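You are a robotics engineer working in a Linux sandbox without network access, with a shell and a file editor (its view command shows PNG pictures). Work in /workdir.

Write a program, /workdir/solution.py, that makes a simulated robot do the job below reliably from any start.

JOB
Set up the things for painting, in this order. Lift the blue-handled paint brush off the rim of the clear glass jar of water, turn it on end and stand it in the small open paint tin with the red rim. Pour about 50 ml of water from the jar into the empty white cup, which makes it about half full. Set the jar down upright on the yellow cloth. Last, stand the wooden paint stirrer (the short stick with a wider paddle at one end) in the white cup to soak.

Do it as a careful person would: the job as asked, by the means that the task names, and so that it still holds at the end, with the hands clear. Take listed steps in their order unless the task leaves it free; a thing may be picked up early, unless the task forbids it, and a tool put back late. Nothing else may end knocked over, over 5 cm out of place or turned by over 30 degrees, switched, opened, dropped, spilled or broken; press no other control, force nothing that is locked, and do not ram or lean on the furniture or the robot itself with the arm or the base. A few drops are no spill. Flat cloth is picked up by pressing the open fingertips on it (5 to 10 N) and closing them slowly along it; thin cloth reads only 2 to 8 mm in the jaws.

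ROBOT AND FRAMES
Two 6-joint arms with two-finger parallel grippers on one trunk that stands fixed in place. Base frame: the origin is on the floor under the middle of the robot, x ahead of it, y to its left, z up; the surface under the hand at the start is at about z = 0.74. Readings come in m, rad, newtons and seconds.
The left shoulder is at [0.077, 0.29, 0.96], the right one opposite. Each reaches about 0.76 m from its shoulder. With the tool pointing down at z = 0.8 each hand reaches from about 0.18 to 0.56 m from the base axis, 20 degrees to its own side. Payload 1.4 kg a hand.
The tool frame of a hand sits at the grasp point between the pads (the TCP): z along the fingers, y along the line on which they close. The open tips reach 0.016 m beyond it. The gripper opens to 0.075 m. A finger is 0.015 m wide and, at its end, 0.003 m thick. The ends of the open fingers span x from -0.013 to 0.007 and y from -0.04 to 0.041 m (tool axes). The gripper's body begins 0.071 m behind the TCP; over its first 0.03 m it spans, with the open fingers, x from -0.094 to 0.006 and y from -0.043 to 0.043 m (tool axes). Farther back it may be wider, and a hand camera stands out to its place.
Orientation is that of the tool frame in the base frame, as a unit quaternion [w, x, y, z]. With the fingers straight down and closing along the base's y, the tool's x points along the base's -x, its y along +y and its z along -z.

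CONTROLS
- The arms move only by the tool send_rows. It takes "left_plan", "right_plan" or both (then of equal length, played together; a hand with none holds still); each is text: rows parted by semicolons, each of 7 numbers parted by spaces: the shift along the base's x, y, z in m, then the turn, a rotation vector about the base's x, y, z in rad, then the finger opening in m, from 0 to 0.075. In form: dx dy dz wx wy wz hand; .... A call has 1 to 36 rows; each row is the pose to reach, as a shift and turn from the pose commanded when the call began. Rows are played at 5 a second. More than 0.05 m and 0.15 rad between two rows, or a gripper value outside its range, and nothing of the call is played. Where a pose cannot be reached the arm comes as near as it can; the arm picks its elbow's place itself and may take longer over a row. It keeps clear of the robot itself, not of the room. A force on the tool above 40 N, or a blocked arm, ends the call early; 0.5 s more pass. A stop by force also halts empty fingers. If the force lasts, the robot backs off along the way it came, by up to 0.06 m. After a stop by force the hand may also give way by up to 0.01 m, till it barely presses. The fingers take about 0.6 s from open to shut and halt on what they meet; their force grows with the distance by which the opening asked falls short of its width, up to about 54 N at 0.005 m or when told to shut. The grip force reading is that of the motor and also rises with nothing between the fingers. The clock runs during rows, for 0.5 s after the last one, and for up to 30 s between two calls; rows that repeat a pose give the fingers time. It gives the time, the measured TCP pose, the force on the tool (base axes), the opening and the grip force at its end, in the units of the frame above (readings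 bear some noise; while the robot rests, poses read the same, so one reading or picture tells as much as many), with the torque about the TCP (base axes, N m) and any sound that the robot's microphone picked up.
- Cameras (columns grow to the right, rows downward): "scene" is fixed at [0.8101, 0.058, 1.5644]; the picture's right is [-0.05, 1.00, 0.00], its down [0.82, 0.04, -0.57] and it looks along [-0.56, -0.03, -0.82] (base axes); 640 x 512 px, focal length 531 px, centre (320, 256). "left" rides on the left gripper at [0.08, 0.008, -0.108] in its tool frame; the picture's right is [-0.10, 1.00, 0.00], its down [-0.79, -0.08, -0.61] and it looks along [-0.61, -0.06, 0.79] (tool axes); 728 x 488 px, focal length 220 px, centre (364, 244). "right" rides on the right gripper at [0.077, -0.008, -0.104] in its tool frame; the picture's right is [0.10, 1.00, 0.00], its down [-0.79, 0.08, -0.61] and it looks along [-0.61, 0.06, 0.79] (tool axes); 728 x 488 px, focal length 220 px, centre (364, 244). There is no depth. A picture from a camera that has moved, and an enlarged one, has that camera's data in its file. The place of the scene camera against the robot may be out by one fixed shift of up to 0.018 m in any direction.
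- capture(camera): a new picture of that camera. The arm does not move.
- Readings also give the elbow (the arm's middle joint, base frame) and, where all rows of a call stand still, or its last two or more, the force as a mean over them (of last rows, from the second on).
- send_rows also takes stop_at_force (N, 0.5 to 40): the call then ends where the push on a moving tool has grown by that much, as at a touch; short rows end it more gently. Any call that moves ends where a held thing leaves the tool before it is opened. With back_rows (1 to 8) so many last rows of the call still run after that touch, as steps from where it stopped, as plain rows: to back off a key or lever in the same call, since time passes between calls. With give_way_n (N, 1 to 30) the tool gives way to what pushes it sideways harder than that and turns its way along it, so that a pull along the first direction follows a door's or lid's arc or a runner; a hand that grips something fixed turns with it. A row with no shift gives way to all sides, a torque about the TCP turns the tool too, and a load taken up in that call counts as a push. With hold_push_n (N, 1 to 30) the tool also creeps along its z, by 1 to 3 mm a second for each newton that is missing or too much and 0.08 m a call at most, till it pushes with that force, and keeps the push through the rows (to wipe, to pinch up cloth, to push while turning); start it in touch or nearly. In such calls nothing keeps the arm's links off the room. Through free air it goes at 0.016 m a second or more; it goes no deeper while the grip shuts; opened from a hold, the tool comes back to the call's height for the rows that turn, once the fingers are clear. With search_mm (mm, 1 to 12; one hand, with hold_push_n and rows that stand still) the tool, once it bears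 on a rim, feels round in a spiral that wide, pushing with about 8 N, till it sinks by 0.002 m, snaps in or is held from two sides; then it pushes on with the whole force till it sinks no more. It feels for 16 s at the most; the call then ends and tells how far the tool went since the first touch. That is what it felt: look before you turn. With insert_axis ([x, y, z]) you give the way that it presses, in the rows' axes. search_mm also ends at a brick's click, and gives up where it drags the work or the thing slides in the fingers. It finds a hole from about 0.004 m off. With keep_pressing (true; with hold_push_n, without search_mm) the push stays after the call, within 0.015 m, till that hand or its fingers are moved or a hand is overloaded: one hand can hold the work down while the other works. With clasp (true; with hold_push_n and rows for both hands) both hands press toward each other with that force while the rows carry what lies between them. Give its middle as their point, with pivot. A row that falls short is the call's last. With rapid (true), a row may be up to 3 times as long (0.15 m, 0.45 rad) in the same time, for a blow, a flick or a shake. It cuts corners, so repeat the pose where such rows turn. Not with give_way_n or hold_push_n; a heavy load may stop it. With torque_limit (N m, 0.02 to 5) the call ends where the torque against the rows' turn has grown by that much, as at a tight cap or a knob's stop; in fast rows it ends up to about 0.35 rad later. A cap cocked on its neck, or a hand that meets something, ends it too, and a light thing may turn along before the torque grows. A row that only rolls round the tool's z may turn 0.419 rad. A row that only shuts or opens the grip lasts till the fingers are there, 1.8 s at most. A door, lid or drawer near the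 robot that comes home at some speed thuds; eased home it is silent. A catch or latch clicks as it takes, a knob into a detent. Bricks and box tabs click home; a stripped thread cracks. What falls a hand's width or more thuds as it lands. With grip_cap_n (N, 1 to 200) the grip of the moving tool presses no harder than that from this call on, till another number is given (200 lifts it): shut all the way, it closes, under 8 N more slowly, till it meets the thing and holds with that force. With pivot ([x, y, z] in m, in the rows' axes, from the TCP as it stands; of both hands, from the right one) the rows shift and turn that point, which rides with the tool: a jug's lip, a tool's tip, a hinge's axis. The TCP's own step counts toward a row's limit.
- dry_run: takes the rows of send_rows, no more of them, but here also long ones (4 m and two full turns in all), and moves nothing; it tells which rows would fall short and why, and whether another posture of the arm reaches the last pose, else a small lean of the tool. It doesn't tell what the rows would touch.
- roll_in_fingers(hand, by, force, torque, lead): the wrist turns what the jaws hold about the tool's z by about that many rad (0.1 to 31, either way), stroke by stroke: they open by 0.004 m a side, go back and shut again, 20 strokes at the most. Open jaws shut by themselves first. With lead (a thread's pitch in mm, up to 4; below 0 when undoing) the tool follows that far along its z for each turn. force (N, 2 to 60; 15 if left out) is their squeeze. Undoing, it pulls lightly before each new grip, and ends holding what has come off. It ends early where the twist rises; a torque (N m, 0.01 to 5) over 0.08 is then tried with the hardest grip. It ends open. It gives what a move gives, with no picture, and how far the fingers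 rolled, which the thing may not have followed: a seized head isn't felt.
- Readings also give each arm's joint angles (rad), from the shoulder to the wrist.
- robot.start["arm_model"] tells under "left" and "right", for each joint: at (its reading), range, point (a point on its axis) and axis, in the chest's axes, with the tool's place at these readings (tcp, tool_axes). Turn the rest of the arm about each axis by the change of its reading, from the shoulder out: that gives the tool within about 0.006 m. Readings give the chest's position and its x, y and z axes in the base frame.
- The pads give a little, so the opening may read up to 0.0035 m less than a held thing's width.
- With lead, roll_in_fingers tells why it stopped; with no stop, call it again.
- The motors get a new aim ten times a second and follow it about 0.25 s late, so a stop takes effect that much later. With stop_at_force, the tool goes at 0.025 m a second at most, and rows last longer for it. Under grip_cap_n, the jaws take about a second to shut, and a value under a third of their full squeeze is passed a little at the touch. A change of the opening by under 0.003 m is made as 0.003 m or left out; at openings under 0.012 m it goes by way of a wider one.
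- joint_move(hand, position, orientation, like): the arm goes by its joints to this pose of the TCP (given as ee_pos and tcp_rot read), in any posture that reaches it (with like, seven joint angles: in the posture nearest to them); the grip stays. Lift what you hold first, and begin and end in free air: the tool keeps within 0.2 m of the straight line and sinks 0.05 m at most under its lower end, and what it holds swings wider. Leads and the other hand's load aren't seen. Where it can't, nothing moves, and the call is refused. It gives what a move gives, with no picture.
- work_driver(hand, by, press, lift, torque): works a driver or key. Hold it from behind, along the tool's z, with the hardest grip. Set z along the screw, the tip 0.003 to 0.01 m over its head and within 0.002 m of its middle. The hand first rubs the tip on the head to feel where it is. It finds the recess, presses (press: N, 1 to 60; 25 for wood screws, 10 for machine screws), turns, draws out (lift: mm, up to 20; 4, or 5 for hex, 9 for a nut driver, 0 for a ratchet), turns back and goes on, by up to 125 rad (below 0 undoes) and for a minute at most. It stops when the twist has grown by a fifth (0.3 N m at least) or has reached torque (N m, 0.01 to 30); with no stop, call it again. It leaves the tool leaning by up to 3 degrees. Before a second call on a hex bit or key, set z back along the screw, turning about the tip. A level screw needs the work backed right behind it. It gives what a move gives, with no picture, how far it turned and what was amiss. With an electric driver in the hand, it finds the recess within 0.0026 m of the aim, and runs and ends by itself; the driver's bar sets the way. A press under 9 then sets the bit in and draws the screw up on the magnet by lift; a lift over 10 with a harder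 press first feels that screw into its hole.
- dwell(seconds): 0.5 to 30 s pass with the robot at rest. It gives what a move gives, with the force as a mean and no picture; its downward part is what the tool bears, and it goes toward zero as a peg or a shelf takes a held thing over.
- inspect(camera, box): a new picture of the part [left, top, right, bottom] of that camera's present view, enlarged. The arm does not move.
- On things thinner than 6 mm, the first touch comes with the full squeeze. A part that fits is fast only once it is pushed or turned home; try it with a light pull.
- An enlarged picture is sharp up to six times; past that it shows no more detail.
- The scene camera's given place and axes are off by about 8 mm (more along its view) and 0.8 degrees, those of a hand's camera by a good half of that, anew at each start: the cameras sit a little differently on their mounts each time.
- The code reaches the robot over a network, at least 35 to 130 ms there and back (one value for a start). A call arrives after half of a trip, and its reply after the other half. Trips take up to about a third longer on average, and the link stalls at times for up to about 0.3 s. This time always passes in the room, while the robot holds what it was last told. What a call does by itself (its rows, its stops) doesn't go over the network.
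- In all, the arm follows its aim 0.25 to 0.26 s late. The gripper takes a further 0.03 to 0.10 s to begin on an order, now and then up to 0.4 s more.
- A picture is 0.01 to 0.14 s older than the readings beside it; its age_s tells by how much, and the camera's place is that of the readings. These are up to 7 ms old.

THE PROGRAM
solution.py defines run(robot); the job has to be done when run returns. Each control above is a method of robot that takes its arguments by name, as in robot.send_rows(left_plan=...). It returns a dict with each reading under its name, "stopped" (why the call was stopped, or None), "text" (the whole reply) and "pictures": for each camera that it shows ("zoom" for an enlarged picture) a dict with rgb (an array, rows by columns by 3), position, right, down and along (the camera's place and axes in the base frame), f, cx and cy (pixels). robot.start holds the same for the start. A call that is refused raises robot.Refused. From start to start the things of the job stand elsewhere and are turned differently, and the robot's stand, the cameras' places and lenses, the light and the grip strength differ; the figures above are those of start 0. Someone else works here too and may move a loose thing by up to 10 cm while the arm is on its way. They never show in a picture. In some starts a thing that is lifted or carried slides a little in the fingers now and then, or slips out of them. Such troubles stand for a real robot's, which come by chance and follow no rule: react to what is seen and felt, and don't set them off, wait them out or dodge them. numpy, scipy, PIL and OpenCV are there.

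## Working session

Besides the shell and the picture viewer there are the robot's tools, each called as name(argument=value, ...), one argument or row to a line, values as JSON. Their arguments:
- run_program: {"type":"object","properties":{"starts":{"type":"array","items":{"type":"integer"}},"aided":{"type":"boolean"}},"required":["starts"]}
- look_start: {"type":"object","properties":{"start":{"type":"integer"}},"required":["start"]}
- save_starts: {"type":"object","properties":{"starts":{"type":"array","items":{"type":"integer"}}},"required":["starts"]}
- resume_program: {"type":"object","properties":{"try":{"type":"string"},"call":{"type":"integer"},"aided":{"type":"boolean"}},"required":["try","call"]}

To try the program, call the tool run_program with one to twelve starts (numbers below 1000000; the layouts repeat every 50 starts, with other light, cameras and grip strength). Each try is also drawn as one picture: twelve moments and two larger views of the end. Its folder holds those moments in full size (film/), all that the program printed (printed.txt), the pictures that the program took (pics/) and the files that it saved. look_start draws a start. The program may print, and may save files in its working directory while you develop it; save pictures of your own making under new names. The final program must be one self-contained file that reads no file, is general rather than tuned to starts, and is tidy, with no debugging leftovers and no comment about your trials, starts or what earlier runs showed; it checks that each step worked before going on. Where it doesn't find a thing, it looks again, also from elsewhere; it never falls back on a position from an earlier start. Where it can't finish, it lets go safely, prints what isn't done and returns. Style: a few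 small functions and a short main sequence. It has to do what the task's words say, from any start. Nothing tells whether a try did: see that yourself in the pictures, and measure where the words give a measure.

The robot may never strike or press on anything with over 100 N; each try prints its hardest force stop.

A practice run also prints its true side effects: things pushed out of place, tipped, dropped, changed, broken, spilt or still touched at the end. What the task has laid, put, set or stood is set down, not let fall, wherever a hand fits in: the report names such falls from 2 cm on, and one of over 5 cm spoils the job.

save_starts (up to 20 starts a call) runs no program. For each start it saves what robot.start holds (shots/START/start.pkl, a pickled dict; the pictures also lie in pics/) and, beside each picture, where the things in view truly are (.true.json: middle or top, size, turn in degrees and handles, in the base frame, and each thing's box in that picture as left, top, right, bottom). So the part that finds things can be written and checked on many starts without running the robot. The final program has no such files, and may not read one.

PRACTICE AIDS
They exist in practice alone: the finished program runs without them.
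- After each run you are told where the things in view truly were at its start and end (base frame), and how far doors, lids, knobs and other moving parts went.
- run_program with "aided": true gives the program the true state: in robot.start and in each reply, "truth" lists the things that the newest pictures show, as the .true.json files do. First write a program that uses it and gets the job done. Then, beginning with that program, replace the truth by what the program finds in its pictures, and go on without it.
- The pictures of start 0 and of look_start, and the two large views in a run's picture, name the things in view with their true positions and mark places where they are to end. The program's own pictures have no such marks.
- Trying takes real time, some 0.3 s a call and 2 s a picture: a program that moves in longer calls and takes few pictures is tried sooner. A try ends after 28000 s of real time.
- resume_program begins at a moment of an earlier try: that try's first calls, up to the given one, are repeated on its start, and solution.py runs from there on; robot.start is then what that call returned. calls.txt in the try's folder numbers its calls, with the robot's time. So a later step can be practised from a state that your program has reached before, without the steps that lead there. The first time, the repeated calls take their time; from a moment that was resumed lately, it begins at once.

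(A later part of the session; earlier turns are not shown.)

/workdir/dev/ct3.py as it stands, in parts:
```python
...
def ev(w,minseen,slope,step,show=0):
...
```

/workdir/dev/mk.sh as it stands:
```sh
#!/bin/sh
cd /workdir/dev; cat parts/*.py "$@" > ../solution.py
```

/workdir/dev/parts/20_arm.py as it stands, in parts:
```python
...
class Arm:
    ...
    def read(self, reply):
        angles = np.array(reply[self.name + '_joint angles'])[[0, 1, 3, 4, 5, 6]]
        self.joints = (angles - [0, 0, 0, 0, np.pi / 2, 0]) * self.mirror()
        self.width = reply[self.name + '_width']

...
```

```bash
cd /workdir/dev; cat parts/70_plan.py parts/80_sticks.py; cat ct3.py | head -60
```

```text
# ---------------------------------------------------------------- planning
#
# Parts of the robot are balls (x, y, z, radius) in the frames of the tool and the links.

FINGER = np.array([(0.006, 0.015, 0.0015), (-0.012, 0.015, 0.0015), (0.005, 0.0, 0.003), (-0.02, 0.0, 0.003),
                   (0.002, -0.02, 0.006), (-0.034, -0.018, 0.006), (-0.002, -0.045, 0.01), (-0.05, -0.036, 0.008),
                   (-0.068, -0.047, 0.009), (-0.085, -0.057, 0.011)])     # x, z and half the thickness
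PALM = np.array([(x, y, -0.08, 0.02) for x in (-0.078, -0.044, -0.01) for y in (-0.04, 0, 0.04)]
                + [(-0.044, 0, -0.115, 0.035), (-0.044, 0, -0.16, 0.04),
                   (0.087, 0, -0.118, 0.019), (0.05, 0, -0.125, 0.012), (0.02, 0, -0.13, 0.012)])
WRIST = np.array([(0, 0, 0, 0.045), (-0.06, 0, 0.074, 0.038)])
FOREARM = np.array([(0, 0, 0, 0.05), (-0.06, 0, 0.06, 0.04), (-0.06, 0, 0.12, 0.04), (-0.06, 0, 0.18, 0.04)])
UPPER_ARM = np.array([(0, 0, 0, 0.055), (0, 0, 0.08, 0.04), (0, 0, 0.16, 0.04)])
TRUNK = np.array([(0.06, y, 0.89, 0.05) for y in (-0.3, 0.3)] + [(0, 0, z, 0.045) for z in np.arange(0.9, 1.4, 0.07)])
SIDEWAYS = 0.52     # tall things may stand farther out than this
AMPLE = 0.025       # a clearance that leaves nothing to be wished


def hand_balls(opening):
    x, z, half = FINGER.T
    return np.vstack([np.c_[x, side * (opening / 2 + half), z, half] for side in (-1, 1)] + [PALM])


def placed(*parts):
    """Centres and radii of balls, given as pairs of poses and the balls that ride on them."""
    return (np.concatenate([apply(pose, balls[:, :3]) for pose, balls in parts], -2),
            np.concatenate([balls[:, 3] for _, balls in parts]))


def bodies(arm, with_camera):
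    """The arm as it stands, as groups of balls whose outlines cover it."""
    links, hand = arm.links(arm.joints), hand_balls(arm.width)
    groups = [(links[-1], balls) for balls in np.split(hand, [10, 20, 29, 31])[:4 + with_camera]]
    groups += [(links[3], WRIST), (links[2], FOREARM), (links[1], UPPER_ARM)]
    return [placed(group) for group in groups]


def apart(centres, radii, others, other_radii):
    """The least gap between two sets of balls."""
    squares = (centres ** 2).sum(-1)[..., None] + (others ** 2).sum(-1)[..., None, :] \
        - 2 * centres @ np.swapaxes(others, -1, -2)
    return (np.sqrt(np.maximum(squares, 0)) - radii[:, None] - other_radii).min((-1, -2))


def from_beam(points):
    """From points to the beam that carries the arms."""
    return np.hypot(np.maximum(points[..., 0] - 0.16, 0), np.maximum(abs(points[..., 2] - 0.83) - 0.03, 0))


def room(bench, arm, joints, opening, held=None, spare=()):
    """The clearance of an arm, and of what it holds, from everything but the spared things."""
    links, stated, other = arm.links(joints), chain(arm.stated_base, joints), bench.rig.other(arm)
    parts = [(links[-1], hand_balls(opening)), (links[3], WRIST)]
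    if held:
        parts.append((links[-1] @ held[1], np.c_[held[0].skin, np.full(len(held[0].skin), 0.002)]))
    centres, radii = placed(*parts)
    may_touch = np.where(radii < 0.007, AMPLE - 0.003, 0)
    nearest = np.min([bench.distance(centres, spare), centres[..., 2] - BENCH + may_touch, from_beam(centres),
                      np.maximum(SIDEWAYS - abs(centres[..., 1]), centres[..., 2] - 1.06)], 0) - radii
    read, read_radii = placed((stated[-1], hand_balls(opening)), (stated[3], WRIST))
    allowed = 2 * (from_beam(read) - read_radii - 0.01)      # the robot's own guard goes by its readings
    idle = other.links(other.joints)
    robot = placed((idle[-1], hand_balls(other.opening)[[0, 9, 10, 19, 24, 29, 30, 31]]), (idle[3], WRIST),
                   (idle[2], FOREARM), (idle[1], UPPER_ARM), (np.eye(4), TRUNK))
    return np.min([nearest.min(-1), allowed.min(-1), apart(centres, radii, *robot) - 0.01,
                   apart(centres, radii, *placed((links[1], UPPER_ARM)))], 0)


def merit(bench, arm, tools, opening, held=None, spare=()):
    """The clearance at tool poses, counted up to what is ample and less near the joints' limits."""
    joints = arm.solve(tools)
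    value = AMPLE * np.minimum(leeway(joints) / rad(18), 1)
    for tool in bench.blocked:
        value[np.linalg.norm(apply(tools - tool, PALM[:, :3]), axis=-1).max(-1) < 0.035] = -1
    reached = np.argwhere(value > 0)
    for first in range(0, len(reached), 2000):
        part = tuple(reached[first:first + 2000].T)
        own = held and (held[0], np.broadcast_to(held[1], tools.shape)[part])
        value[part] = np.minimum(value[part], room(bench, arm, joints[part], opening, own, spare))
    return value


def directness(arm, start, ends):
    """A small gain for those tool poses to which the straight way from a start stays within reach."""
    middles = raised(between(start, ends, 7)[..., 1:-1, :, :], 0.06)
    return 0.012 * (leeway(arm.solve(middles)).min(-1) > 0)


def levelled(tools, grip):
    """The tool poses, turned just so that the thing in this grip is upright."""
    turn = Rotation.from_rotvec(np.arcsin(np.cross((tools @ grip)[:, :3, 2], Z))).as_matrix()
    return frame(tools[:, :3, 3], turn @ tools[:, :3, :3])


def ways(arm, goal, level):
    """Paths of joints to a pose, over the top at several heights; if level, the held thing stays upright."""
    start, home = arm.pose(), PARK * arm.mirror()
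    climb = goal[2, 3] - start[2, 3]
    inward = unit((arm.base() - goal)[:3, 3] * (X + Y))
    for lift, (out, short), even in itertools.product((0, 0.03, 0.06, 0.1, 0.15), ((0, 0), (0.05, 0), (0, 0.035)), (0, 1)):
        up = slide(out, 0, lift + even * max(climb, 0)) @ start
        over = frame(short * inward) @ raised(goal, lift + even * max(-climb, 0))
        rise, sink = arm.solve(between(start, up, 8)), arm.solve(between(over, goal, 8))
        yield np.vstack([rise, arm.solve(between(up, over, 30)), sink])
        across = np.linspace(rise[-1], sink[0], 30)
        if not level:
            yield np.vstack([rise, across, sink])
            yield np.vstack([rise, np.linspace(rise[-1], home, 20), np.linspace(home, sink[0], 20), sink])
        elif np.isfinite(across).all():
            yield np.vstack([rise, arm.solve(levelled(arm.links(across)[-1], arm.held[1])), sink])


def route(bench, arm, goal):
    """A short path of joints to a pose that keeps clear of everything, if there is one."""
    best, least = None, np.inf
    for path in ways(arm, goal, level=bool(arm.held) and arm.held[0] is JAR):
        if (leeway(path) > min(0, leeway(arm.joints) - 0.01)).all():
            clear = room(bench, arm, path, arm.opening, arm.held)
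            steps = abs(np.diff(path, axis=0)).max(1)
            cost = steps @ (1 + (np.maximum(0.045 - clear[1:], 0) / 0.007) ** 2)
            if cost < least and clear.min() > min(0.006, clear[0], clear[-1]) - 0.002:
                best, least = path, cost
    return best


def travel(bench, arm, goal, speed=1.0):
    path = route(bench, arm, goal)
    if path is None:
        raise Awkward(f'the {arm.name} arm finds no clear way')
    arm.follow(path, speed)


def uncover(bench, arm, point):
    """Takes a hand, without tilting it, out of the scene camera's line of sight to a point."""
    dx, dy, dz, turn = grid(span(0.15, 0.05), span(0.2, 0.04), [0, 0.05], rad(span(60, 30)))
    here, eye = arm.pose(), bench.rig.camera_pose()[:3, 3]
    tools = slide(dx, dy, dz) @ frame(here[:3, 3]) @ spin(2, turn) @ frame(turn=here[:3, :3])
    links = arm.links(np.nan_to_num(arm.solve(tools)))
    centres, radii = placed((links[-1], hand_balls(OPEN)), (links[-1], np.array([(0, 0, 0, 0.05)])),
                            (links[3], WRIST), (links[2], FOREARM))
    aside = (np.linalg.norm(np.cross(centres - eye, unit(point - eye)), axis=-1) - radii).min(1)
    value = np.minimum(aside, 0.045) - 0.05 * np.sqrt(dx ** 2 + dy ** 2 + dz ** 2 + (0.1 * turn) ** 2)
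    clear = merit(bench, arm, tools, arm.width, arm.held) > 0.008
    for tool in tools[clear][np.argsort(-value[clear])][:5]:
        path = route(bench, arm, tool)
        if path is not None:
            return arm.follow(path, 0.6)


def go_to_post(bench, arm, joints):
    """Takes a free hand to a posture, if it is not there and can get there; tells whether it moved."""
    if abs(arm.joints - joints * arm.mirror()).max() < 0.05:
        return False
    path = route(bench, arm, arm.links(joints * arm.mirror())[-1])
    if path is not None:
        arm.follow(path)
    return path is not None


def park(bench, arm):
    go_to_post(bench, arm, PARK)


# ---------------------------------------------------------------- picking up and putting down

RECOGNISED = 0.33       # the score from which a held thing counts as seen


def opening_for(shape):
    return 0.034 if shape.colour else OPEN


def approach(grasp):
    """The poses through which a hand goes to a grasp and lifts off from it."""
    return np.stack([backed(grasp, 0.08), backed(grasp, 0.04), grasp, raised(grasp, 0.04)], -3)


def take_hold(bench, arm, shape, grasp, confirm=Bench.confirm):
    """Goes to a thing, looks at it again from close by and grips it."""
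    planned = bench.places[shape]
    grasp = inv(planned) @ grasp
    park(bench, bench.rig.other(arm))
    arm.opening = opening_for(shape)
    travel(bench, arm, backed(planned @ grasp, 0.08))
    for distance, tolerance in ((0.046, 0.02), (0, 0.008)):
        tool = confirm(bench, shape) @ grasp
        on_bench = tool[2, 3] < BENCH + 0.02
        if arm.reach(raised(backed(tool, distance), 0.003 * on_bench), 0.4) > tolerance:
            bench.blocked.append(tool)
            let_go(arm, opening_for(shape))
            raise Retry(f'something is in the way to the {shape.name}')
    if on_bench:
        arm.grip(0.02)
        arm.touch_down(0.012)
        arm.line(raised(arm.pose(), 0.002), 0.2)
    arm.grip(0)
    if not shape.least_width < arm.width < 2 * shape.radius + 0.005:
        let_go(arm, opening_for(shape))
        raise Retry(f'the fingers missed the {shape.name}')
    arm.held = shape, inv(arm.pose()) @ bench.places.pop(shape)


def pick_up(bench, arm, shape, grasp):
    take_hold(bench, arm, shape, grasp)
    arm.line(raised(arm.pose(), 0.04), 0.3)


def holder(bench, shape):
    return next((arm for arm in bench.rig.arms if arm.held and arm.held[0] is shape), None)


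def check_grip(bench, arm, turning=True):
    """Looks whether the held thing has slid or turned in the fingers, notes how it sits, and tells how sure that is."""
    (shape, grip), tool = arm.held, arm.pose()
    views, options = bench.close_views(shape, tool @ grip), []
    turns = [(0.012, 0.35, 0.22), (0.024, 0.9, 0.25)] if shape.colour else [(0.012, 0.35, 0.07)]
    for shift, turn, doubt in [(0.002, 0, 0), (0.022, 0, 0.05)] + (turns if turning else []):
        pose = refine(views, shape, tool @ grip, tool, [shift, 0.001, shift, 0, turn, 0])
        options.append((certainty(views, shape, pose)[0], doubt, pose))
    score, _, pose = max(options, key=lambda option: option[0] - option[1])
    if score >= RECOGNISED:
        arm.held = shape, inv(tool) @ pose
    return score


def tool_for(arm, pose):
    """Where the tool must be to bring the held thing to a pose."""
    return pose @ inv(arm.held[1])


def release(bench, arm, floor, drift=(0, 0, 0)):
    """Lowers the held thing till a floor at about this height bears it, and lets go."""
    shape = arm.held[0]
    if not arm.touch_down(0.05, drift):
        raise Retry(f'there is nothing under the {shape.name}')
    if shape is BRUSH and arm.held_pose()[2, 3] > floor + 0.003:
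        arm.touch_down(0.02, drift)
    bench.places[shape] = raised(arm.held_pose(), floor - arm.held_pose()[2, 3])
    let_go(arm, opening_for(shape))


def let_go(arm, opening):
    """Opens the fingers and draws them back."""
    if arm.held:
        arm.grip(min(arm.width + 0.008, opening))
    arm.held = None
    arm.grip(opening)
    arm.line(backed(arm.pose(), 0.07), 0.4)


def hover(bench, arm, rest):
    travel(bench, arm, tool_for(arm, raised(rest, 0.04)), 0.6)
    check_grip(bench, arm)


def set_down(bench, arm, rest):
    """Puts the held thing down from where it hovers."""
    arm.reach(tool_for(arm, raised(rest, 0.008)), 0.3)
    release(bench, arm, rest[2, 3])


def best_rest(bench, arm, held, start, spots, against):
    """The merit and pose of the best of these spots for a thing so held, coming from the tool pose start."""
    shape, grip = held
    which, heading = grid(np.argsort(against)[:40], HEADINGS)
    rests = lying(shape, spots[which] + 0.006 * Z, heading) if shape.colour else frame(spots[which]) @ spin(2, heading)
    tools = raised(rests, 0.012 * bool(shape.colour)) @ inv(grip)
    values = np.minimum(merit(bench, arm, approach(tools), opening_for(shape), spare=[shape]).min(1),
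                        bench.distance(apply(rests, shape.skin), [shape]).min(1))
    ranks = values + (values > 0) * (directness(arm, start, tools) - against[which] * (values > 0.009))
    return values[ranks.argmax()], rests[ranks.argmax()]


def put_aside(bench, arm):
    """Puts the held thing down on a free part of the bench near the hand."""
    spots = PLAN[::25, ::25][IN_REACH[::25, ::25] & (PLAN[::25, ::25, 0] > 0.3)]
    spots = spots[bench.vacancy(spots, []) > 0.06]
    against = 0.03 * np.linalg.norm((spots - arm.pose()[:3, 3])[:, :2], axis=1)
    value, rest = best_rest(bench, arm, arm.held, arm.pose(), spots, against)
    if value <= 0:
        raise Trouble(f'there is no room to put the {arm.held[0].name} down')
    hover(bench, arm, rest)
    set_down(bench, arm, rest)


# ---------------------------------------------------------------- standing a stick in a vessel

# The top-heavy brush may tip out of the low tin as it leans over, so it is stood upright on its end: brought up to
# the wall and eased off it again. The stirrer leans across the cup. For each: the lean, how far off centre it
# passes the rim, and how it drifts outward as it sinks to the floor.
STANCE = {TIN: (0, 0.022, -0.16), CUP: (rad(24), 0.017, 0.15)}
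VESSEL_FLOOR = 0.003
TIPPED = rad(42)        # the lean of a brush that has tipped over against the tin's rim


def stick_grasps(stick, place, backs, slants, rolls=(-20, -10, 0, 10, 20)):
    """Grasps this far from the handle's end, slanting toward the foot, and what counts against each."""
    back, slant, roll, flip = grid(backs, rad(slants), rad(rolls), [0, np.pi])
    tools = (place @ slide(z=stick.length - back) @ spin(2, roll) @ spin(1, -np.pi / 2 - slant)
             @ spin(2, flip) @ slide(0.003, 0, -0.004))
    sunk = np.maximum(BENCH + 0.001 - apply(tools, hand_balls(0.008)[[0, 1, 10, 11], :3])[..., 2].min(-1), 0)
    against = np.where(sunk > 0, 0.008 * abs(slant) + 0.06 * roll ** 2, 0.004 * abs(slant - rad(30)) + 0.01 * abs(roll))
    return raised(tools, sunk), against + 0.1 * abs(back - 0.034)


def rated_grasps(bench, stick, place, backs, slants):
    """Merit, cost, arm and tool pose of each grasp of a stick that is in reach, best first."""
    tools, against = stick_grasps(stick, place, backs, slants)
    options = []
    for arm in bench.rig.arms:
        values = merit(bench, arm, approach(tools), opening_for(stick), spare=[stick]).min(1)
        options += [(value, cost, arm, tool) for value, cost, tool in zip(values, against, tools) if value > 0]
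    return sorted(options, key=lambda option: option[1] - option[0])


def stances(vessel, place, heading, twist):
    """A stick over a vessel, at its rim, down in it, leaning a little above the floor, and on the floor."""
    last, off, _ = STANCE[vessel]
    lean = np.array([min(last, rad(15))] * 3 + [last] * 2)
    foot = np.array([vessel.length + 0.02, vessel.length, 0.018, 0.014, VESSEL_FLOOR])
    across = (foot - 0.5 * vessel.length) * np.tan(lean)
    across[3:] = off - (vessel.length - VESSEL_FLOOR) * np.tan(last)
    heading, twist = np.asarray(heading)[..., None], np.asarray(twist)[..., None]
    return frame(place[:3, 3]) @ spin(2, heading) @ slide(across, 0, foot) @ spin(1, lean) @ spin(2, twist)


def best_stance(bench, arm, stick, grip, vessel):
    """The merit and poses of the best way to stand a stick so gripped in the vessel."""
    heading, twist = grid(HEADINGS, [0, np.pi])
    poses = stances(vessel, bench.places[vessel], heading, twist)
    tools = poses @ inv(grip)
    tools = np.concatenate([tools, backed(tools[:, -1:], 0.07)], 1)
    value = merit(bench, arm, tools, opening_for(stick), spare=[stick]).min(1)
    if JAR in bench.places:
        tips = apply(poses[:, -1], [stick.length * Z])[:, 0]
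        away = sum(np.linalg.norm((tips - place)[:, :2], axis=1) * weight
                   for place, weight in ((bench.places[JAR][:3, 3], 1), (arm.base()[:3, 3], 0.5)))
        value -= 0.05 * (away.max() - away) * (value > 0.008)
    return value.max(), poses[value.argmax()]


def best_stick_grasp(bench, stick, vessel):
    """The merit, arm and grasp with which a stick is best picked up and stood in the vessel."""
    place, best = bench.places[stick], (-1, 0, None, None)
    for value, cost, arm, tool in rated_grasps(bench, stick, place, [0.014, 0.024, 0.034, 0.046], [-10, 0, 10, 20, 30, 40]):
        if value - cost > best[0]:
            value = min(value, best_stance(bench, arm, stick, inv(tool) @ place, vessel)[0] + 0.003)
            best = max(best, (value - cost, value, arm, tool), key=lambda option: option[0])
    return best[1:]


def handiness(bench, stick, vessel, rests):
    """How well a stick could be picked up from each of these level poses and stood in the vessel."""
    grasps = inv(rests[0]) @ stick_grasps(stick, rests[0], [0.034], [10, 30], [0])[0]
    return np.max([np.minimum(merit(bench, arm, approach(rests @ grasp), opening_for(stick), spare=[stick]).min(1),
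                              best_stance(bench, arm, stick, inv(grasp), vessel)[0])
                   for arm in bench.rig.arms for grasp in grasps], 0)


def best_shift(bench, stick, vessel):
    """An arm, a grasp and a handier resting place for a stick that cannot be taken as it lies."""
    place = bench.places[stick]
    middle = stick.middle(place)
    dx, dy, turn = grid(span(0.16, 0.04), span(0.2, 0.04), rad(span(90, 30)))
    middles = np.c_[dx + middle[0], dy + middle[1], np.full(len(dx), BENCH + 0.005)]
    rests = lying(stick, middles, turn + np.arctan2(-place[1, 2], -place[0, 2]))
    free = bench.vacancy(apply(rests, stick.skin), [stick]).min(1) > 0.03
    handy = np.where(free, handiness(bench, stick, vessel, rests), -1)
    rests, ways_off, handy = rests[handy > 0], np.hypot(dx, dy)[handy > 0], handy[handy > 0]
    best = (0, None, None, None)
    for value, _, arm, tool in rated_grasps(bench, stick, place, np.arange(0.01, stick.length, 0.02), span(30, 15))[:12]:
        tools = approach(rests @ inv(place) @ tool)
        values = np.minimum(handy, merit(bench, arm, tools, opening_for(stick), spare=[stick]).min(1))
        values = np.minimum(values, value + 0.005) - 0.02 * ways_off
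        if len(values) and values.max() > best[0]:
            best = values.max(), arm, tool, rests[values.argmax()]
    if not best[1]:
        raise Trouble(f'no hand can get at the {stick.name}')
    return best[1:]


def lay_handier(bench, stick, vessel):
    """Lays a stick down where it can be taken by its handle."""
    arm, grasp, rest = best_shift(bench, stick, vessel)
    pick_up(bench, arm, stick, grasp)
    hover(bench, arm, rest)
    set_down(bench, arm, rest)


def leave_in(bench, arm, vessel, down, leaning):
    """Takes the held stick through these two poses in the vessel, sets it on the floor and lets go."""
    outward = unit((arm.held[0].middle(leaning) - bench.places[vessel][:3, 3]) * (X + Y))
    arm.follow(arm.solve(tool_for(arm, between(arm.held_pose(), down, 25)[1:])), 0.25)
    arm.line(tool_for(arm, leaning), 0.2)
    release(bench, arm, BENCH + VESSEL_FLOOR, STANCE[vessel][2] * outward)
    park(bench, arm)


def put_in(bench, arm, vessel):
    """Turns the held stick on end, lowers it into the vessel and leaves it there."""
    (stick, grip), planned = arm.held, bench.places[vessel]
    value, poses = best_stance(bench, arm, stick, grip, vessel)
    if value <= 0:
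        raise Awkward(f'the {stick.name} cannot be brought to the {vessel.name}')
    travel(bench, arm, tool_for(arm, raised(poses[0], 0.01)))
    poses = inv(planned) @ poses
    for pose in poses[:2]:
        if check_grip(bench, arm) < RECOGNISED:
            raise Awkward(f'the {stick.name} does not sit well in the fingers')
        if np.linalg.norm(gap(grip, arm.held[1])[1]) > rad(12):
            raise Retry(f'the {stick.name} has turned in the fingers')
        arm.reach(tool_for(arm, bench.confirm(vessel) @ pose), 0.3)
    leave_in(bench, arm, vessel, *bench.places[vessel] @ poses[2:4])


def stands_in(bench, stick, vessel):
    """Whether the stick is seen to rise out of the vessel; if so, notes how it leans."""
    place = frame(bench.find(vessel)[:3, 3])
    views = bench.views(stick, place[:3, 3] + stick.length / 2 * Z, 0.1 + stick.length)
    heading, lean, off = grid(rad(np.arange(0, 360, 4)), rad(np.arange(0, 48, 2)), span(0.018, 0.006))
    poses = place @ spin(2, heading) @ slide(off, 0, 0.004) @ spin(1, lean)
    poses = poses[abs(off + vessel.length * np.tan(lean)) < vessel.radius]
    handle = HANDLE[stick]
    pose = poses[best_of(views, handle.edges, poses, 0.003)[0]]
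    pose = refine(views, handle, pose, frame(stick.middle(pose)), [0.006, 0.006, 0.004, 0.08, 0.08, 0])
    stands = certainty(views, handle, pose)[0] >= handle.enough
    if stands:
        bench.places[stick] = pose
    return stands


def take_stick(bench, stick, vessel):
    """Picks a stick up so that it can be stood in the vessel, and tells with which arm."""
    bench.find(stick)
    value, arm, grasp = best_stick_grasp(bench, stick, vessel)
    if value < 0.008:
        lay_handier(bench, stick, vessel)
        raise Retry(f'the {stick.name} had to be laid where it is easier to take')
    pick_up(bench, arm, stick, grasp)
    return arm


def stand_in(bench, stick, vessel):
    """Stands a stick in a vessel, from wherever it is."""
    arm, last = holder(bench, stick), bench.places.get(stick)
    may_be_in = last is None or vessel.distance(bench.places[vessel], [last[:3, 3]]) < 0.005
    if not arm and may_be_in and stands_in(bench, stick, vessel):
        return
    bench.find(vessel)
    put_in(bench, arm or take_stick(bench, stick, vessel), vessel)
    if not stands_in(bench, stick, vessel):
        del bench.places[stick]
        raise Retry(f'the {stick.name} has not stayed in the {vessel.name}')


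def has_tipped(bench):
    """Whether the brush has tipped over against the tin's rim; if so, notes its pose with x upward."""
    handle = bench.places[BRUSH] @ [0, 0, 0.13, 1]
    x, y = (handle - bench.places[TIN][:, 3])[:2]
    tipped = np.hypot(x, y) > 0.05
    if tipped:
        bench.places[BRUSH] = frame(handle[:3]) @ spin(2, np.arctan2(-y, -x)) @ spin(1, -TIPPED) @ slide(z=-0.13)
    return tipped


def confirm_tipped(bench, stick):
    """Looks once more at the brush as it leans in the tin, where paint hides all of it but the handle."""
    last, handle = bench.places[stick], HANDLE[stick]
    views = bench.close_views(stick, last)
    bench.places[stick] = refine(views, handle, last, last @ slide(z=0.13), [0.008, 0.008, 0.008, 0.08, 0.08, 0])
    if certainty(views, handle, bench.places[stick])[0] < handle.enough or not has_tipped(bench):
        raise Retry(f'the {stick.name} is not where it was')
    return bench.places[stick]


def righting(bench, place):
    """The poses in which the brush, tipped over to this place, is swung upright and set on the tin's floor."""
    return stances(TIN, bench.places[TIN], np.arctan2(place[1, 0], place[0, 0]), 0)[2:]


def best_righting_grasp(bench):
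    """The merit, arm and grasp for that; best are jaws that close on the brush's flat sides, which aligns it."""
    place = bench.places[BRUSH]
    poses = righting(bench, place)
    grasps = stick_grasps(BRUSH, place, [0.024, 0.034], [10, 20, 30, 40, 50], np.arange(0, 360, 15))[0]
    swing = np.vstack([between(place, poses[0], 4), poses[1:]]) @ inv(place) @ grasps[:, None]
    tools = np.hstack([approach(grasps)[:, :2], swing, backed(swing[:, -1:], 0.07)])
    values = np.array([merit(bench, arm, tools, opening_for(BRUSH), spare=[BRUSH]).min(1) for arm in bench.rig.arms])
    ranks = values + 0.006 * (values > 0.008) * abs(grasps[:, :3, 1] @ place[:3, 0])
    side, best = np.unravel_index(ranks.argmax(), ranks.shape)
    return values[side, best], bench.rig.arms[side], grasps[best]


def stand_brush(bench):
    """Stands the brush in the tin. If it tips over, it is righted where a hand can do so with the bristles in the tin."""
    stand_in(bench, BRUSH, TIN)
    while bench.rightings < 2 and has_tipped(bench):
        bench.rightings += 1
        value, arm, grasp = best_righting_grasp(bench)
        if value > 0.008:
            print('the brush has tipped over against the rim; righting it')
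            take_hold(bench, arm, BRUSH, grasp, confirm_tipped)
            leave_in(bench, arm, TIN, *righting(bench, arm.held_pose())[:2])
            stand_in(bench, BRUSH, TIN)


import pickle,numpy as np
R=sum((pickle.load(open(f'ct2_{p}.pkl','rb')) for p in (0,1)),[]); print(len(R))
def ev(w,minseen,slope,step,show=0):
    E={d:[] for d in (0,-3,3,-6,6)}
    for o in R:
        S=o['S2']; c=(S[:,:,0,0]+w*S[:,:,1,0]).max(-1); seen=S[:,:,0,1].mean((1,2)); c=c[seen>minseen].sum(0)+0*o['err']
        for d in E:
            k0=12 if d==0 else abs(o['err']-d).argmin(); a=np.arange(25)-k0
            k=np.where(abs(a)<=9,c-slope*abs(np.radians(a))-step*(a!=0),-9).argmax(); E[d].append(o['err'][k])
            if show and d==0 and abs(o['err'][k])>1.5: print('  ',o['run'],'%.1f -> %.1f'%(o['err'][12],o['err'][k]),o['water'])
    print(w,minseen,slope,step,' | '.join('%d: rms %.2f max %.1f >2.5:%d'%(d,np.sqrt(np.mean(np.square(e))),np.abs(e).max(),(np.abs(e)>2.5).sum()) for d,e in E.items()))
for a in [(0,0,.6,.02),(0,.3,.6,.02),(0,.3,.6,.04),(.5,.3,.6,.02),(1,.3,.6,.02),(1,.3,.6,.05),(2,.3,1,.05)]: ev(*a)
ev(1,.3,.6,.05,1)
```

```bash
cd /workdir/dev; sed -e '/^for a in/,$d' ct3.py > ct4.py; cat >> ct4.py <<'E'
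for a in [(0,.3,.6,.02),(0,.4,.6,.02),(0,.3,.6,.03),(0,.4,.6,.03),(0,.3,.6,.04),(0,.4,.6,.04),(0,.4,.6,.06),(0,.4,.3,.04),(0,.4,1,.02),(0,.5,.6,.02)]: ev(*a)
ev(0,.4,.6,.02,1)
ev(0,.4,.6,.04,1)
ev(0,.4,.6,9,1)
E
python3 ct4.py; awk 'length>130{print FILENAME": "FNR": "length}' ../solution.py; python3 -m pyflakes ../solution.py 2>&1 | head
```

```text
57
0 0.3 0.6 0.02 0: rms 0.52 max 1.8 >2.5:0 | -3: rms 1.08 max 3.3 >2.5:2 | 3: rms 0.97 max 3.4 >2.5:1 | -6: rms 2.49 max 8.2 >2.5:7 | 6: rms 1.04 max 4.4 >2.5:1
0 0.4 0.6 0.02 0: rms 0.54 max 1.8 >2.5:0 | -3: rms 1.10 max 3.3 >2.5:3 | 3: rms 0.97 max 3.4 >2.5:1 | -6: rms 2.60 max 8.2 >2.5:8 | 6: rms 0.91 max 2.4 >2.5:0
0 0.3 0.6 0.03 0: rms 0.49 max 1.8 >2.5:0 | -3: rms 1.13 max 3.3 >2.5:3 | 3: rms 0.97 max 3.4 >2.5:1 | -6: rms 2.49 max 8.2 >2.5:7 | 6: rms 1.04 max 4.4 >2.5:1
0 0.4 0.6 0.03 0: rms 0.52 max 1.8 >2.5:0 | -3: rms 1.10 max 3.3 >2.5:3 | 3: rms 0.97 max 3.4 >2.5:1 | -6: rms 2.85 max 8.2 >2.5:10 | 6: rms 0.91 max 2.4 >2.5:0
0 0.3 0.6 0.04 0: rms 0.52 max 1.8 >2.5:0 | -3: rms 1.33 max 3.3 >2.5:6 | 3: rms 0.97 max 3.4 >2.5:1 | -6: rms 2.75 max 8.2 >2.5:9 | 6: rms 1.04 max 4.4 >2.5:1
0 0.4 0.6 0.04 0: rms 0.52 max 1.8 >2.5:0 | -3: rms 1.35 max 3.3 >2.5:7 | 3: rms 1.06 max 3.4 >2.5:2 | -6: rms 2.96 max 8.2 >2.5:11 | 6: rms 0.91 max 2.4 >2.5:0
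0 0.4 0.6 0.06 0: rms 0.52 max 1.8 >2.5:0 | -3: rms 1.79 max 3.4 >2.5:17 | 3: rms 1.20 max 3.4 >2.5:5 | -6: rms 3.23 max 6.4 >2.5:15 | 6: rms 0.91 max 2.4 >2.5:0
0 0.4 0.3 0.04 0: rms 0.52 max 1.8 >2.5:0 | -3: rms 1.75 max 8.2 >2.5:5 | 3: rms 0.98 max 3.4 >2.5:1 | -6: rms 2.48 max 8.2 >2.5:7 | 6: rms 0.93 max 2.4 >2.5:0
0 0.4 1 0.02 0: rms 0.52 max 1.8 >2.5:0 | -3: rms 1.31 max 3.3 >2.5:5 | 3: rms 1.11 max 3.4 >2.5:3 | -6: rms 3.39 max 8.2 >2.5:15 | 6: rms 1.03 max 4.4 >2.5:1
0 0.5 0.6 0.02 0: rms 0.52 max 1.8 >2.5:0 | -3: rms 1.29 max 3.3 >2.5:5 | 3: rms 1.02 max 3.4 >2.5:2 | -6: rms 3.01 max 8.2 >2.5:11 | 6: rms 0.89 max 2.4 >2.5:0
   040_start101 0.2 -> -1.8 132.6
0 0.4 0.6 0.02 0: rms 0.54 max 1.8 >2.5:0 | -3: rms 1.10 max 3.3 >2.5:3 | 3: rms 0.97 max 3.4 >2.5:1 | -6: rms 2.60 max 8.2 >2.5:8 | 6: rms 0.91 max 2.4 >2.5:0
   040_start101 0.2 -> -1.8 132.6
0 0.4 0.6 0.04 0: rms 0.52 max 1.8 >2.5:0 | -3: rms 1.35 max 3.3 >2.5:7 | 3: rms 1.06 max 3.4 >2.5:2 | -6: rms 2.96 max 8.2 >2.5:11 | 6: rms 0.91 max 2.4 >2.5:0
0 0.4 0.6 9 0: rms 0.46 max 1.2 >2.5:0 | -3: rms 3.08 max 3.5 >2.5:57 | 3: rms 2.95 max 3.5 >2.5:57 | -6: rms 6.07 max 6.5 >2.5:57 | 6: rms 5.94 max 6.5 >2.5:57
python3.13: No module named pyflakes
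```

```bash
cd /workdir/dev; ./mk.sh; cp ../solution.py final_v2.py; python3 -c "import ast;ast.parse(open('/workdir/solution.py').read())"; grep -n "truth\|open(\|pickle\|dbg" ../solution.py; md5sum ../solution.py
```

```text
6769420723200c296974a8e9d2e06149  ../solution.py
```

run_program(
  starts=[205,212,221,229,248],
)

```text
start 205: the program ran to its end; ended at 388 s after 290 calls; force stops 0; side effects: none; picture: runs/068_start205/film.png
truly, at the start (base frame, m): paint brush middle [0.406, 0.021, 0.83], turned -90.0 degrees; paint pot middle [0.352, 0.266, 0.763], turned -3.0 degrees; water jar middle [0.405, 0.02, 0.782], turned -90.0 degrees; mixing cup middle [0.4, -0.064, 0.77], turned -139.0 degrees; yellow duster middle [0.623, 0.056, 0.74], its own corners [[0.523, 0.16, 0.741], [0.517, -0.038, 0.741], [0.716, -0.044, 0.742], [0.722, 0.153, 0.741]], 100% lying open; paint stirrer middle [0.317, -0.207, 0.744], turned -95.0 degrees; model skip middle [0.53, -0.095, 0.763], turned 0.0 degrees; spare wheel middle [0.52, -0.345, 0.751], turned -90.0 degrees; model timber middle [0.585, -0.238, 0.747], turned -85.0 degrees; model timber middle [0.61, -0.175, 0.747], turned -104.0 degrees; model timber middle [0.6, -0.26, 0.747], turned -86.0 degrees; cup of nuts middle [0.655, -0.085, 0.77], turned -90.0 degrees
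truly, at the end (base frame, m): paint brush middle [0.358, 0.282, 0.823], turned -106.0 degrees; paint pot middle [0.353, 0.268, 0.763], turned -3.0 degrees; water jar middle [0.612, 0.032, 0.783], turned -150.0 degrees; mixing cup middle [0.401, -0.062, 0.77], turned -138.0 degrees; yellow duster middle [0.622, 0.056, 0.74], its own corners [[0.523, 0.16, 0.741], [0.517, -0.038, 0.741], [0.716, -0.044, 0.742], [0.722, 0.153, 0.741]], 100% lying open; paint stirrer middle [0.4, -0.045, 0.797], turned -85.0 degrees; near cab door middle [0.225, -0.645, 0.899], turned to 0.0 degrees (shut 0.0, open 80.0); far cab door middle [0.399, -0.645, 0.899], turned to 0.0 degrees (shut 0.0, open 80.0); spare wheel middle [0.52, -0.345, 0.751], turned -90.0 degrees; spare floor panel middle [0.545, 0.35, 0.744], turned -90.0 degrees; stray screw middle [0.482, -0.157, 0.742], turned -106.0 degrees; green battery middle [0.53, -0.45, 0.75], turned -86.0 degrees
truly, parts that move: far cab door turns from 0 (shut) to 80 (open) degrees: 0 at the start, 0 to 0 on the way, 0 at the end; near cab door turns from 0 (shut) to 80 (open) degrees: 0 at the start, 0 to 0 on the way, 0 at the end
done: stand the brush in the tin
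the cup holds about 51 ml
done: pour 50 ml of water into the cup
done: set the jar on the cloth
done: stand the stirrer in the cup

start 212: the program ran to its end; ended at 447 s after 335 calls; force stops 0; side effects: none; picture: runs/068_start212/film.png
truly, at the start (base frame, m): paint brush middle [0.406, 0.071, 0.83], turned -90.0 degrees; paint pot middle [0.425, 0.235, 0.763], turned -31.0 degrees; water jar middle [0.405, 0.07, 0.782], turned -90.0 degrees; mixing cup middle [0.402, -0.034, 0.77], turned 48.0 degrees; yellow duster middle [0.623, 0.106, 0.74], its own corners [[0.523, 0.21, 0.741], [0.517, 0.012, 0.741], [0.716, 0.006, 0.742], [0.722, 0.203, 0.741]], 100% lying open; paint stirrer middle [0.314, -0.228, 0.744], turned -80.0 degrees; model skip middle [0.53, -0.045, 0.763], turned 0.0 degrees; spare floor panel middle [0.545, 0.4, 0.744], turned -90.0 degrees; loading ramp middle [0.52, 0.627, 0.746], turned -90.0 degrees; spare wheel middle [0.52, -0.295, 0.751], turned -90.0 degrees; model timber middle [0.585, -0.188, 0.747], turned -85.0 degrees; model timber middle [0.61, -0.125, 0.747], turned -104.0 degrees; model timber middle [0.6, -0.21, 0.747], turned -86.0 degrees
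truly, at the end (base frame, m): paint brush middle [0.44, 0.254, 0.823], turned -114.0 degrees; paint pot middle [0.431, 0.241, 0.763], turned -31.0 degrees; water jar middle [0.594, 0.074, 0.783], turned -123.0 degrees; mixing cup middle [0.404, -0.033, 0.77], turned 48.0 degrees; yellow duster middle [0.623, 0.106, 0.74], its own corners [[0.523, 0.21, 0.741], [0.517, 0.012, 0.741], [0.716, 0.006, 0.742], [0.722, 0.203, 0.741]], 100% lying open; paint stirrer middle [0.402, -0.016, 0.797], turned -84.0 degrees; near cab door middle [0.225, -0.595, 0.899], turned to 0.0 degrees (shut 0.0, open 80.0); far cab door middle [0.399, -0.595, 0.899], turned to 0.0 degrees (shut 0.0, open 80.0); model truck middle [0.312, -0.807, 0.885], turned -90.0 degrees; truck front wheels middle [0.312, -0.615, 0.783], turned to -0.0 degrees (shut 0.0, open 360.0); spare wheel middle [0.52, -0.295, 0.751], turned -90.0 degrees; green battery middle [0.53, -0.4, 0.75], turned -86.0 degrees; spare floor panel middle [0.545, 0.4, 0.744], turned -90.0 degrees
truly, parts that move: near cab door turns from 0 (shut) to 80 (open) degrees: 0 at the start, 0 to 0 on the way, 0 at the end; truck front wheels turns from 0 (shut) to 360 (open) degrees: -0 at the start, -0 to -0 on the way, -0 at the end; far cab door turns from 0 (shut) to 80 (open) degrees: 0 at the start, 0 to 0 on the way, 0 at the end
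the brush has tipped over against the rim; righting it
done: stand the brush in the tin
the cup holds about 58 ml
done: pour 50 ml of water into the cup
done: set the jar on the cloth
done: stand the stirrer in the cup

start 221: the program ran to its end; ended at 439 s after 341 calls; force stops 0; side effects: spilled 9 ml or g; mixing cup was pushed out of place; something was spilt; picture: runs/068_start221/film.png
truly, at the start (base frame, m): paint brush middle [0.356, 0.071, 0.83], turned -90.0 degrees; paint pot middle [0.322, 0.309, 0.763], turned 75.0 degrees; water jar middle [0.355, 0.07, 0.782], turned -90.0 degrees; mixing cup middle [0.369, -0.07, 0.77], turned -44.0 degrees; yellow duster middle [0.573, 0.106, 0.74], its own corners [[0.473, 0.21, 0.741], [0.467, 0.012, 0.741], [0.666, 0.006, 0.742], [0.672, 0.203, 0.741]], 100% lying open; paint stirrer middle [0.271, -0.242, 0.744], turned 111.0 degrees; stray screw middle [0.432, -0.107, 0.742], turned -106.0 degrees; model skip middle [0.48, -0.045, 0.763], turned 0.0 degrees; stray screw middle [0.441, -0.231, 0.742], turned 20.0 degrees; spare wheel middle [0.47, -0.295, 0.751], turned -90.0 degrees; model timber middle [0.535, -0.188, 0.747], turned -85.0 degrees; model timber middle [0.56, -0.125, 0.747], turned -104.0 degrees; spare floor panel middle [0.495, 0.4, 0.744], turned -90.0 degrees; model timber middle [0.55, -0.21, 0.747], turned -86.0 degrees; cup of nuts middle [0.605, -0.035, 0.77], turned -90.0 degrees
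truly, at the end (base frame, m): paint brush middle [0.331, 0.326, 0.823], turned -106.0 degrees; paint pot middle [0.324, 0.311, 0.763], turned 76.0 degrees; water jar middle [0.556, 0.112, 0.783], turned -135.0 degrees; mixing cup middle [0.314, -0.031, 0.77], turned -45.0 degrees; yellow duster middle [0.573, 0.106, 0.74], its own corners [[0.473, 0.21, 0.741], [0.467, 0.012, 0.741], [0.666, 0.006, 0.742], [0.672, 0.203, 0.741]], 100% lying open; paint stirrer middle [0.314, -0.014, 0.798], turned -85.0 degrees; far cab door middle [0.349, -0.595, 0.899], turned to 0.0 degrees (shut 0.0, open 80.0); stray screw middle [0.43, 0.305, 0.742], turned -35.0 degrees; spare wheel middle [0.47, -0.295, 0.751], turned -90.0 degrees; stray screw middle [0.441, -0.231, 0.742], turned 20.0 degrees; model truck middle [0.262, -0.807, 0.885], turned -90.0 degrees; green battery middle [0.48, -0.4, 0.75], turned -86.0 degrees; spare floor panel middle [0.495, 0.4, 0.744], turned -90.0 degrees; stray screw middle [0.432, -0.107, 0.742], turned -106.0 degrees
truly, parts that move: far cab door turns from 0 (shut) to 80 (open) degrees: 0 at the start, 0 to 0 on the way, 0 at the end; near cab door turns from 0 (shut) to 80 (open) degrees: 0 at the start, 0 to 0 on the way, 0 at the end; charger start button slides from 0 (shut) to 2 (open) mm: -0 at the start, -0 to -0 on the way, -0 at the end
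done: stand the brush in the tin
the cup is not where it was; trying again
the cup holds about 38 ml
the cup holds about 55 ml
done: pour 50 ml of water into the cup
done: set the jar on the cloth
done: stand the stirrer in the cup

start 229: the program ran to its end; ended at 371 s after 353 calls; force stops 0; side effects: none; picture: runs/068_start229/film.png
truly, at the start (base frame, m): paint brush middle [0.52, -0.016, 0.83], turned -45.0 degrees; paint pot middle [0.37, 0.079, 0.763], turned -39.0 degrees; water jar middle [0.52, -0.017, 0.782], turned -45.0 degrees; mixing cup middle [0.525, -0.144, 0.77], turned 130.0 degrees; yellow duster middle [0.648, 0.162, 0.74], its own corners [[0.504, 0.165, 0.741], [0.64, 0.021, 0.741], [0.785, 0.157, 0.742], [0.649, 0.301, 0.741]], 100% lying open; paint stirrer middle [0.599, -0.276, 0.744], turned -78.0 degrees; stray screw middle [0.407, 0.202, 0.742], turned 10.0 degrees; stray screw middle [0.262, 0.323, 0.742], turned -66.0 degrees; spare floor panel middle [0.385, 0.315, 0.744], turned -45.0 degrees
truly, at the end (base frame, m): paint brush middle [0.366, 0.061, 0.823], turned -178.0 degrees; paint pot middle [0.367, 0.075, 0.763], turned -38.0 degrees; water jar middle [0.391, -0.021, 0.782], turned -31.0 degrees; mixing cup middle [0.525, -0.144, 0.77], turned 130.0 degrees; yellow duster middle [0.648, 0.162, 0.74], its own corners [[0.504, 0.165, 0.741], [0.64, 0.021, 0.741], [0.785, 0.157, 0.742], [0.649, 0.301, 0.741]], 100% lying open; paint stirrer middle [0.599, -0.276, 0.744], turned -78.0 degrees; stray screw middle [0.262, 0.323, 0.742], turned -66.0 degrees; spare floor panel middle [0.385, 0.315, 0.744], turned -45.0 degrees; loading ramp middle [0.207, 0.458, 0.746], turned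 -45.0 degrees; plywood bracket blank middle [0.332, 0.481, 0.742], turned -58.0 degrees; stray screw middle [0.407, 0.202, 0.742], turned 10.0 degrees; sanding block middle [0.435, 0.456, 0.753], turned 43.0 degrees; red bracket blank middle [0.307, 0.559, 0.742], turned -21.0 degrees; white bracket blank middle [0.23, 0.583, 0.742], turned -45.0 degrees; drill switch middle [0.418, 0.552, 0.754], turned to -0.0 degrees (shut 0.0, open 24.0); drill chuck middle [0.437, 0.649, 0.861], turned to 0.0 degrees (shut 0.0, open 360.0)
truly, parts that move: drill switch turns from 0 (shut) to 24 (open) degrees: -0 at the start, -0 to -0 on the way, -0 at the end; drill chuck turns from 0 (shut) to 360 (open) degrees: 0 at the start, 0 to 0 on the way, 0 at the end; charger start button slides from 0 (shut) to 2 (open) mm: -0 at the start, -0 to -0 on the way, -0 at the end
done: stand the brush in the tin
the cup is not where it was; trying again
stopping: the cup is not to be seen
not done: pour 50 ml of water into the cup
not done: set the jar on the cloth
not done: stand the stirrer in the cup

start 248: the program ran to its end; ended at 452 s after 359 calls; force stops 0; side effects: none; picture: runs/068_start248/film.png
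truly, at the start (base frame, m): paint brush middle [0.52, 0.055, 0.83], turned -45.0 degrees; paint pot middle [0.375, 0.081, 0.763], turned 81.0 degrees; water jar middle [0.52, 0.053, 0.782], turned -45.0 degrees; mixing cup middle [0.511, -0.099, 0.77], turned 94.0 degrees; yellow duster middle [0.648, 0.232, 0.74], its own corners [[0.504, 0.235, 0.741], [0.64, 0.092, 0.741], [0.785, 0.228, 0.742], [0.649, 0.371, 0.741]], 100% lying open; paint stirrer middle [0.583, -0.21, 0.744], turned -41.0 degrees; stray screw middle [0.262, 0.394, 0.742], turned -66.0 degrees; spare floor panel middle [0.385, 0.386, 0.744], turned -45.0 degrees
truly, at the end (base frame, m): paint brush middle [0.357, 0.07, 0.823], turned 44.0 degrees; paint pot middle [0.374, 0.081, 0.763], turned 81.0 degrees; water jar middle [0.642, 0.232, 0.783], turned 22.0 degrees; mixing cup middle [0.512, -0.098, 0.77], turned 94.0 degrees; yellow duster middle [0.648, 0.232, 0.74], its own corners [[0.504, 0.236, 0.741], [0.64, 0.092, 0.741], [0.785, 0.228, 0.742], [0.649, 0.371, 0.741]], 100% lying open; paint stirrer middle [0.525, -0.109, 0.797], turned 142.0 degrees; spare floor panel middle [0.385, 0.386, 0.744], turned -45.0 degrees; stray screw middle [0.407, 0.272, 0.742], turned 10.0 degrees; loading ramp middle [0.207, 0.528, 0.746], turned -45.0 degrees; plywood bracket blank middle [0.332, 0.552, 0.742], turned -58.0 degrees; sanding block middle [0.435, 0.527, 0.753], turned 43.0 degrees
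truly, parts that move: drill switch turns from 0 (shut) to 24 (open) degrees: -0 at the start, -0 to -0 on the way, -0 at the end
done: stand the brush in the tin
the jar does not sit well in the fingers; trying again
the cup holds about 52 ml
done: pour 50 ml of water into the cup
done: set the jar on the cloth
done: stand the stirrer in the cup
```

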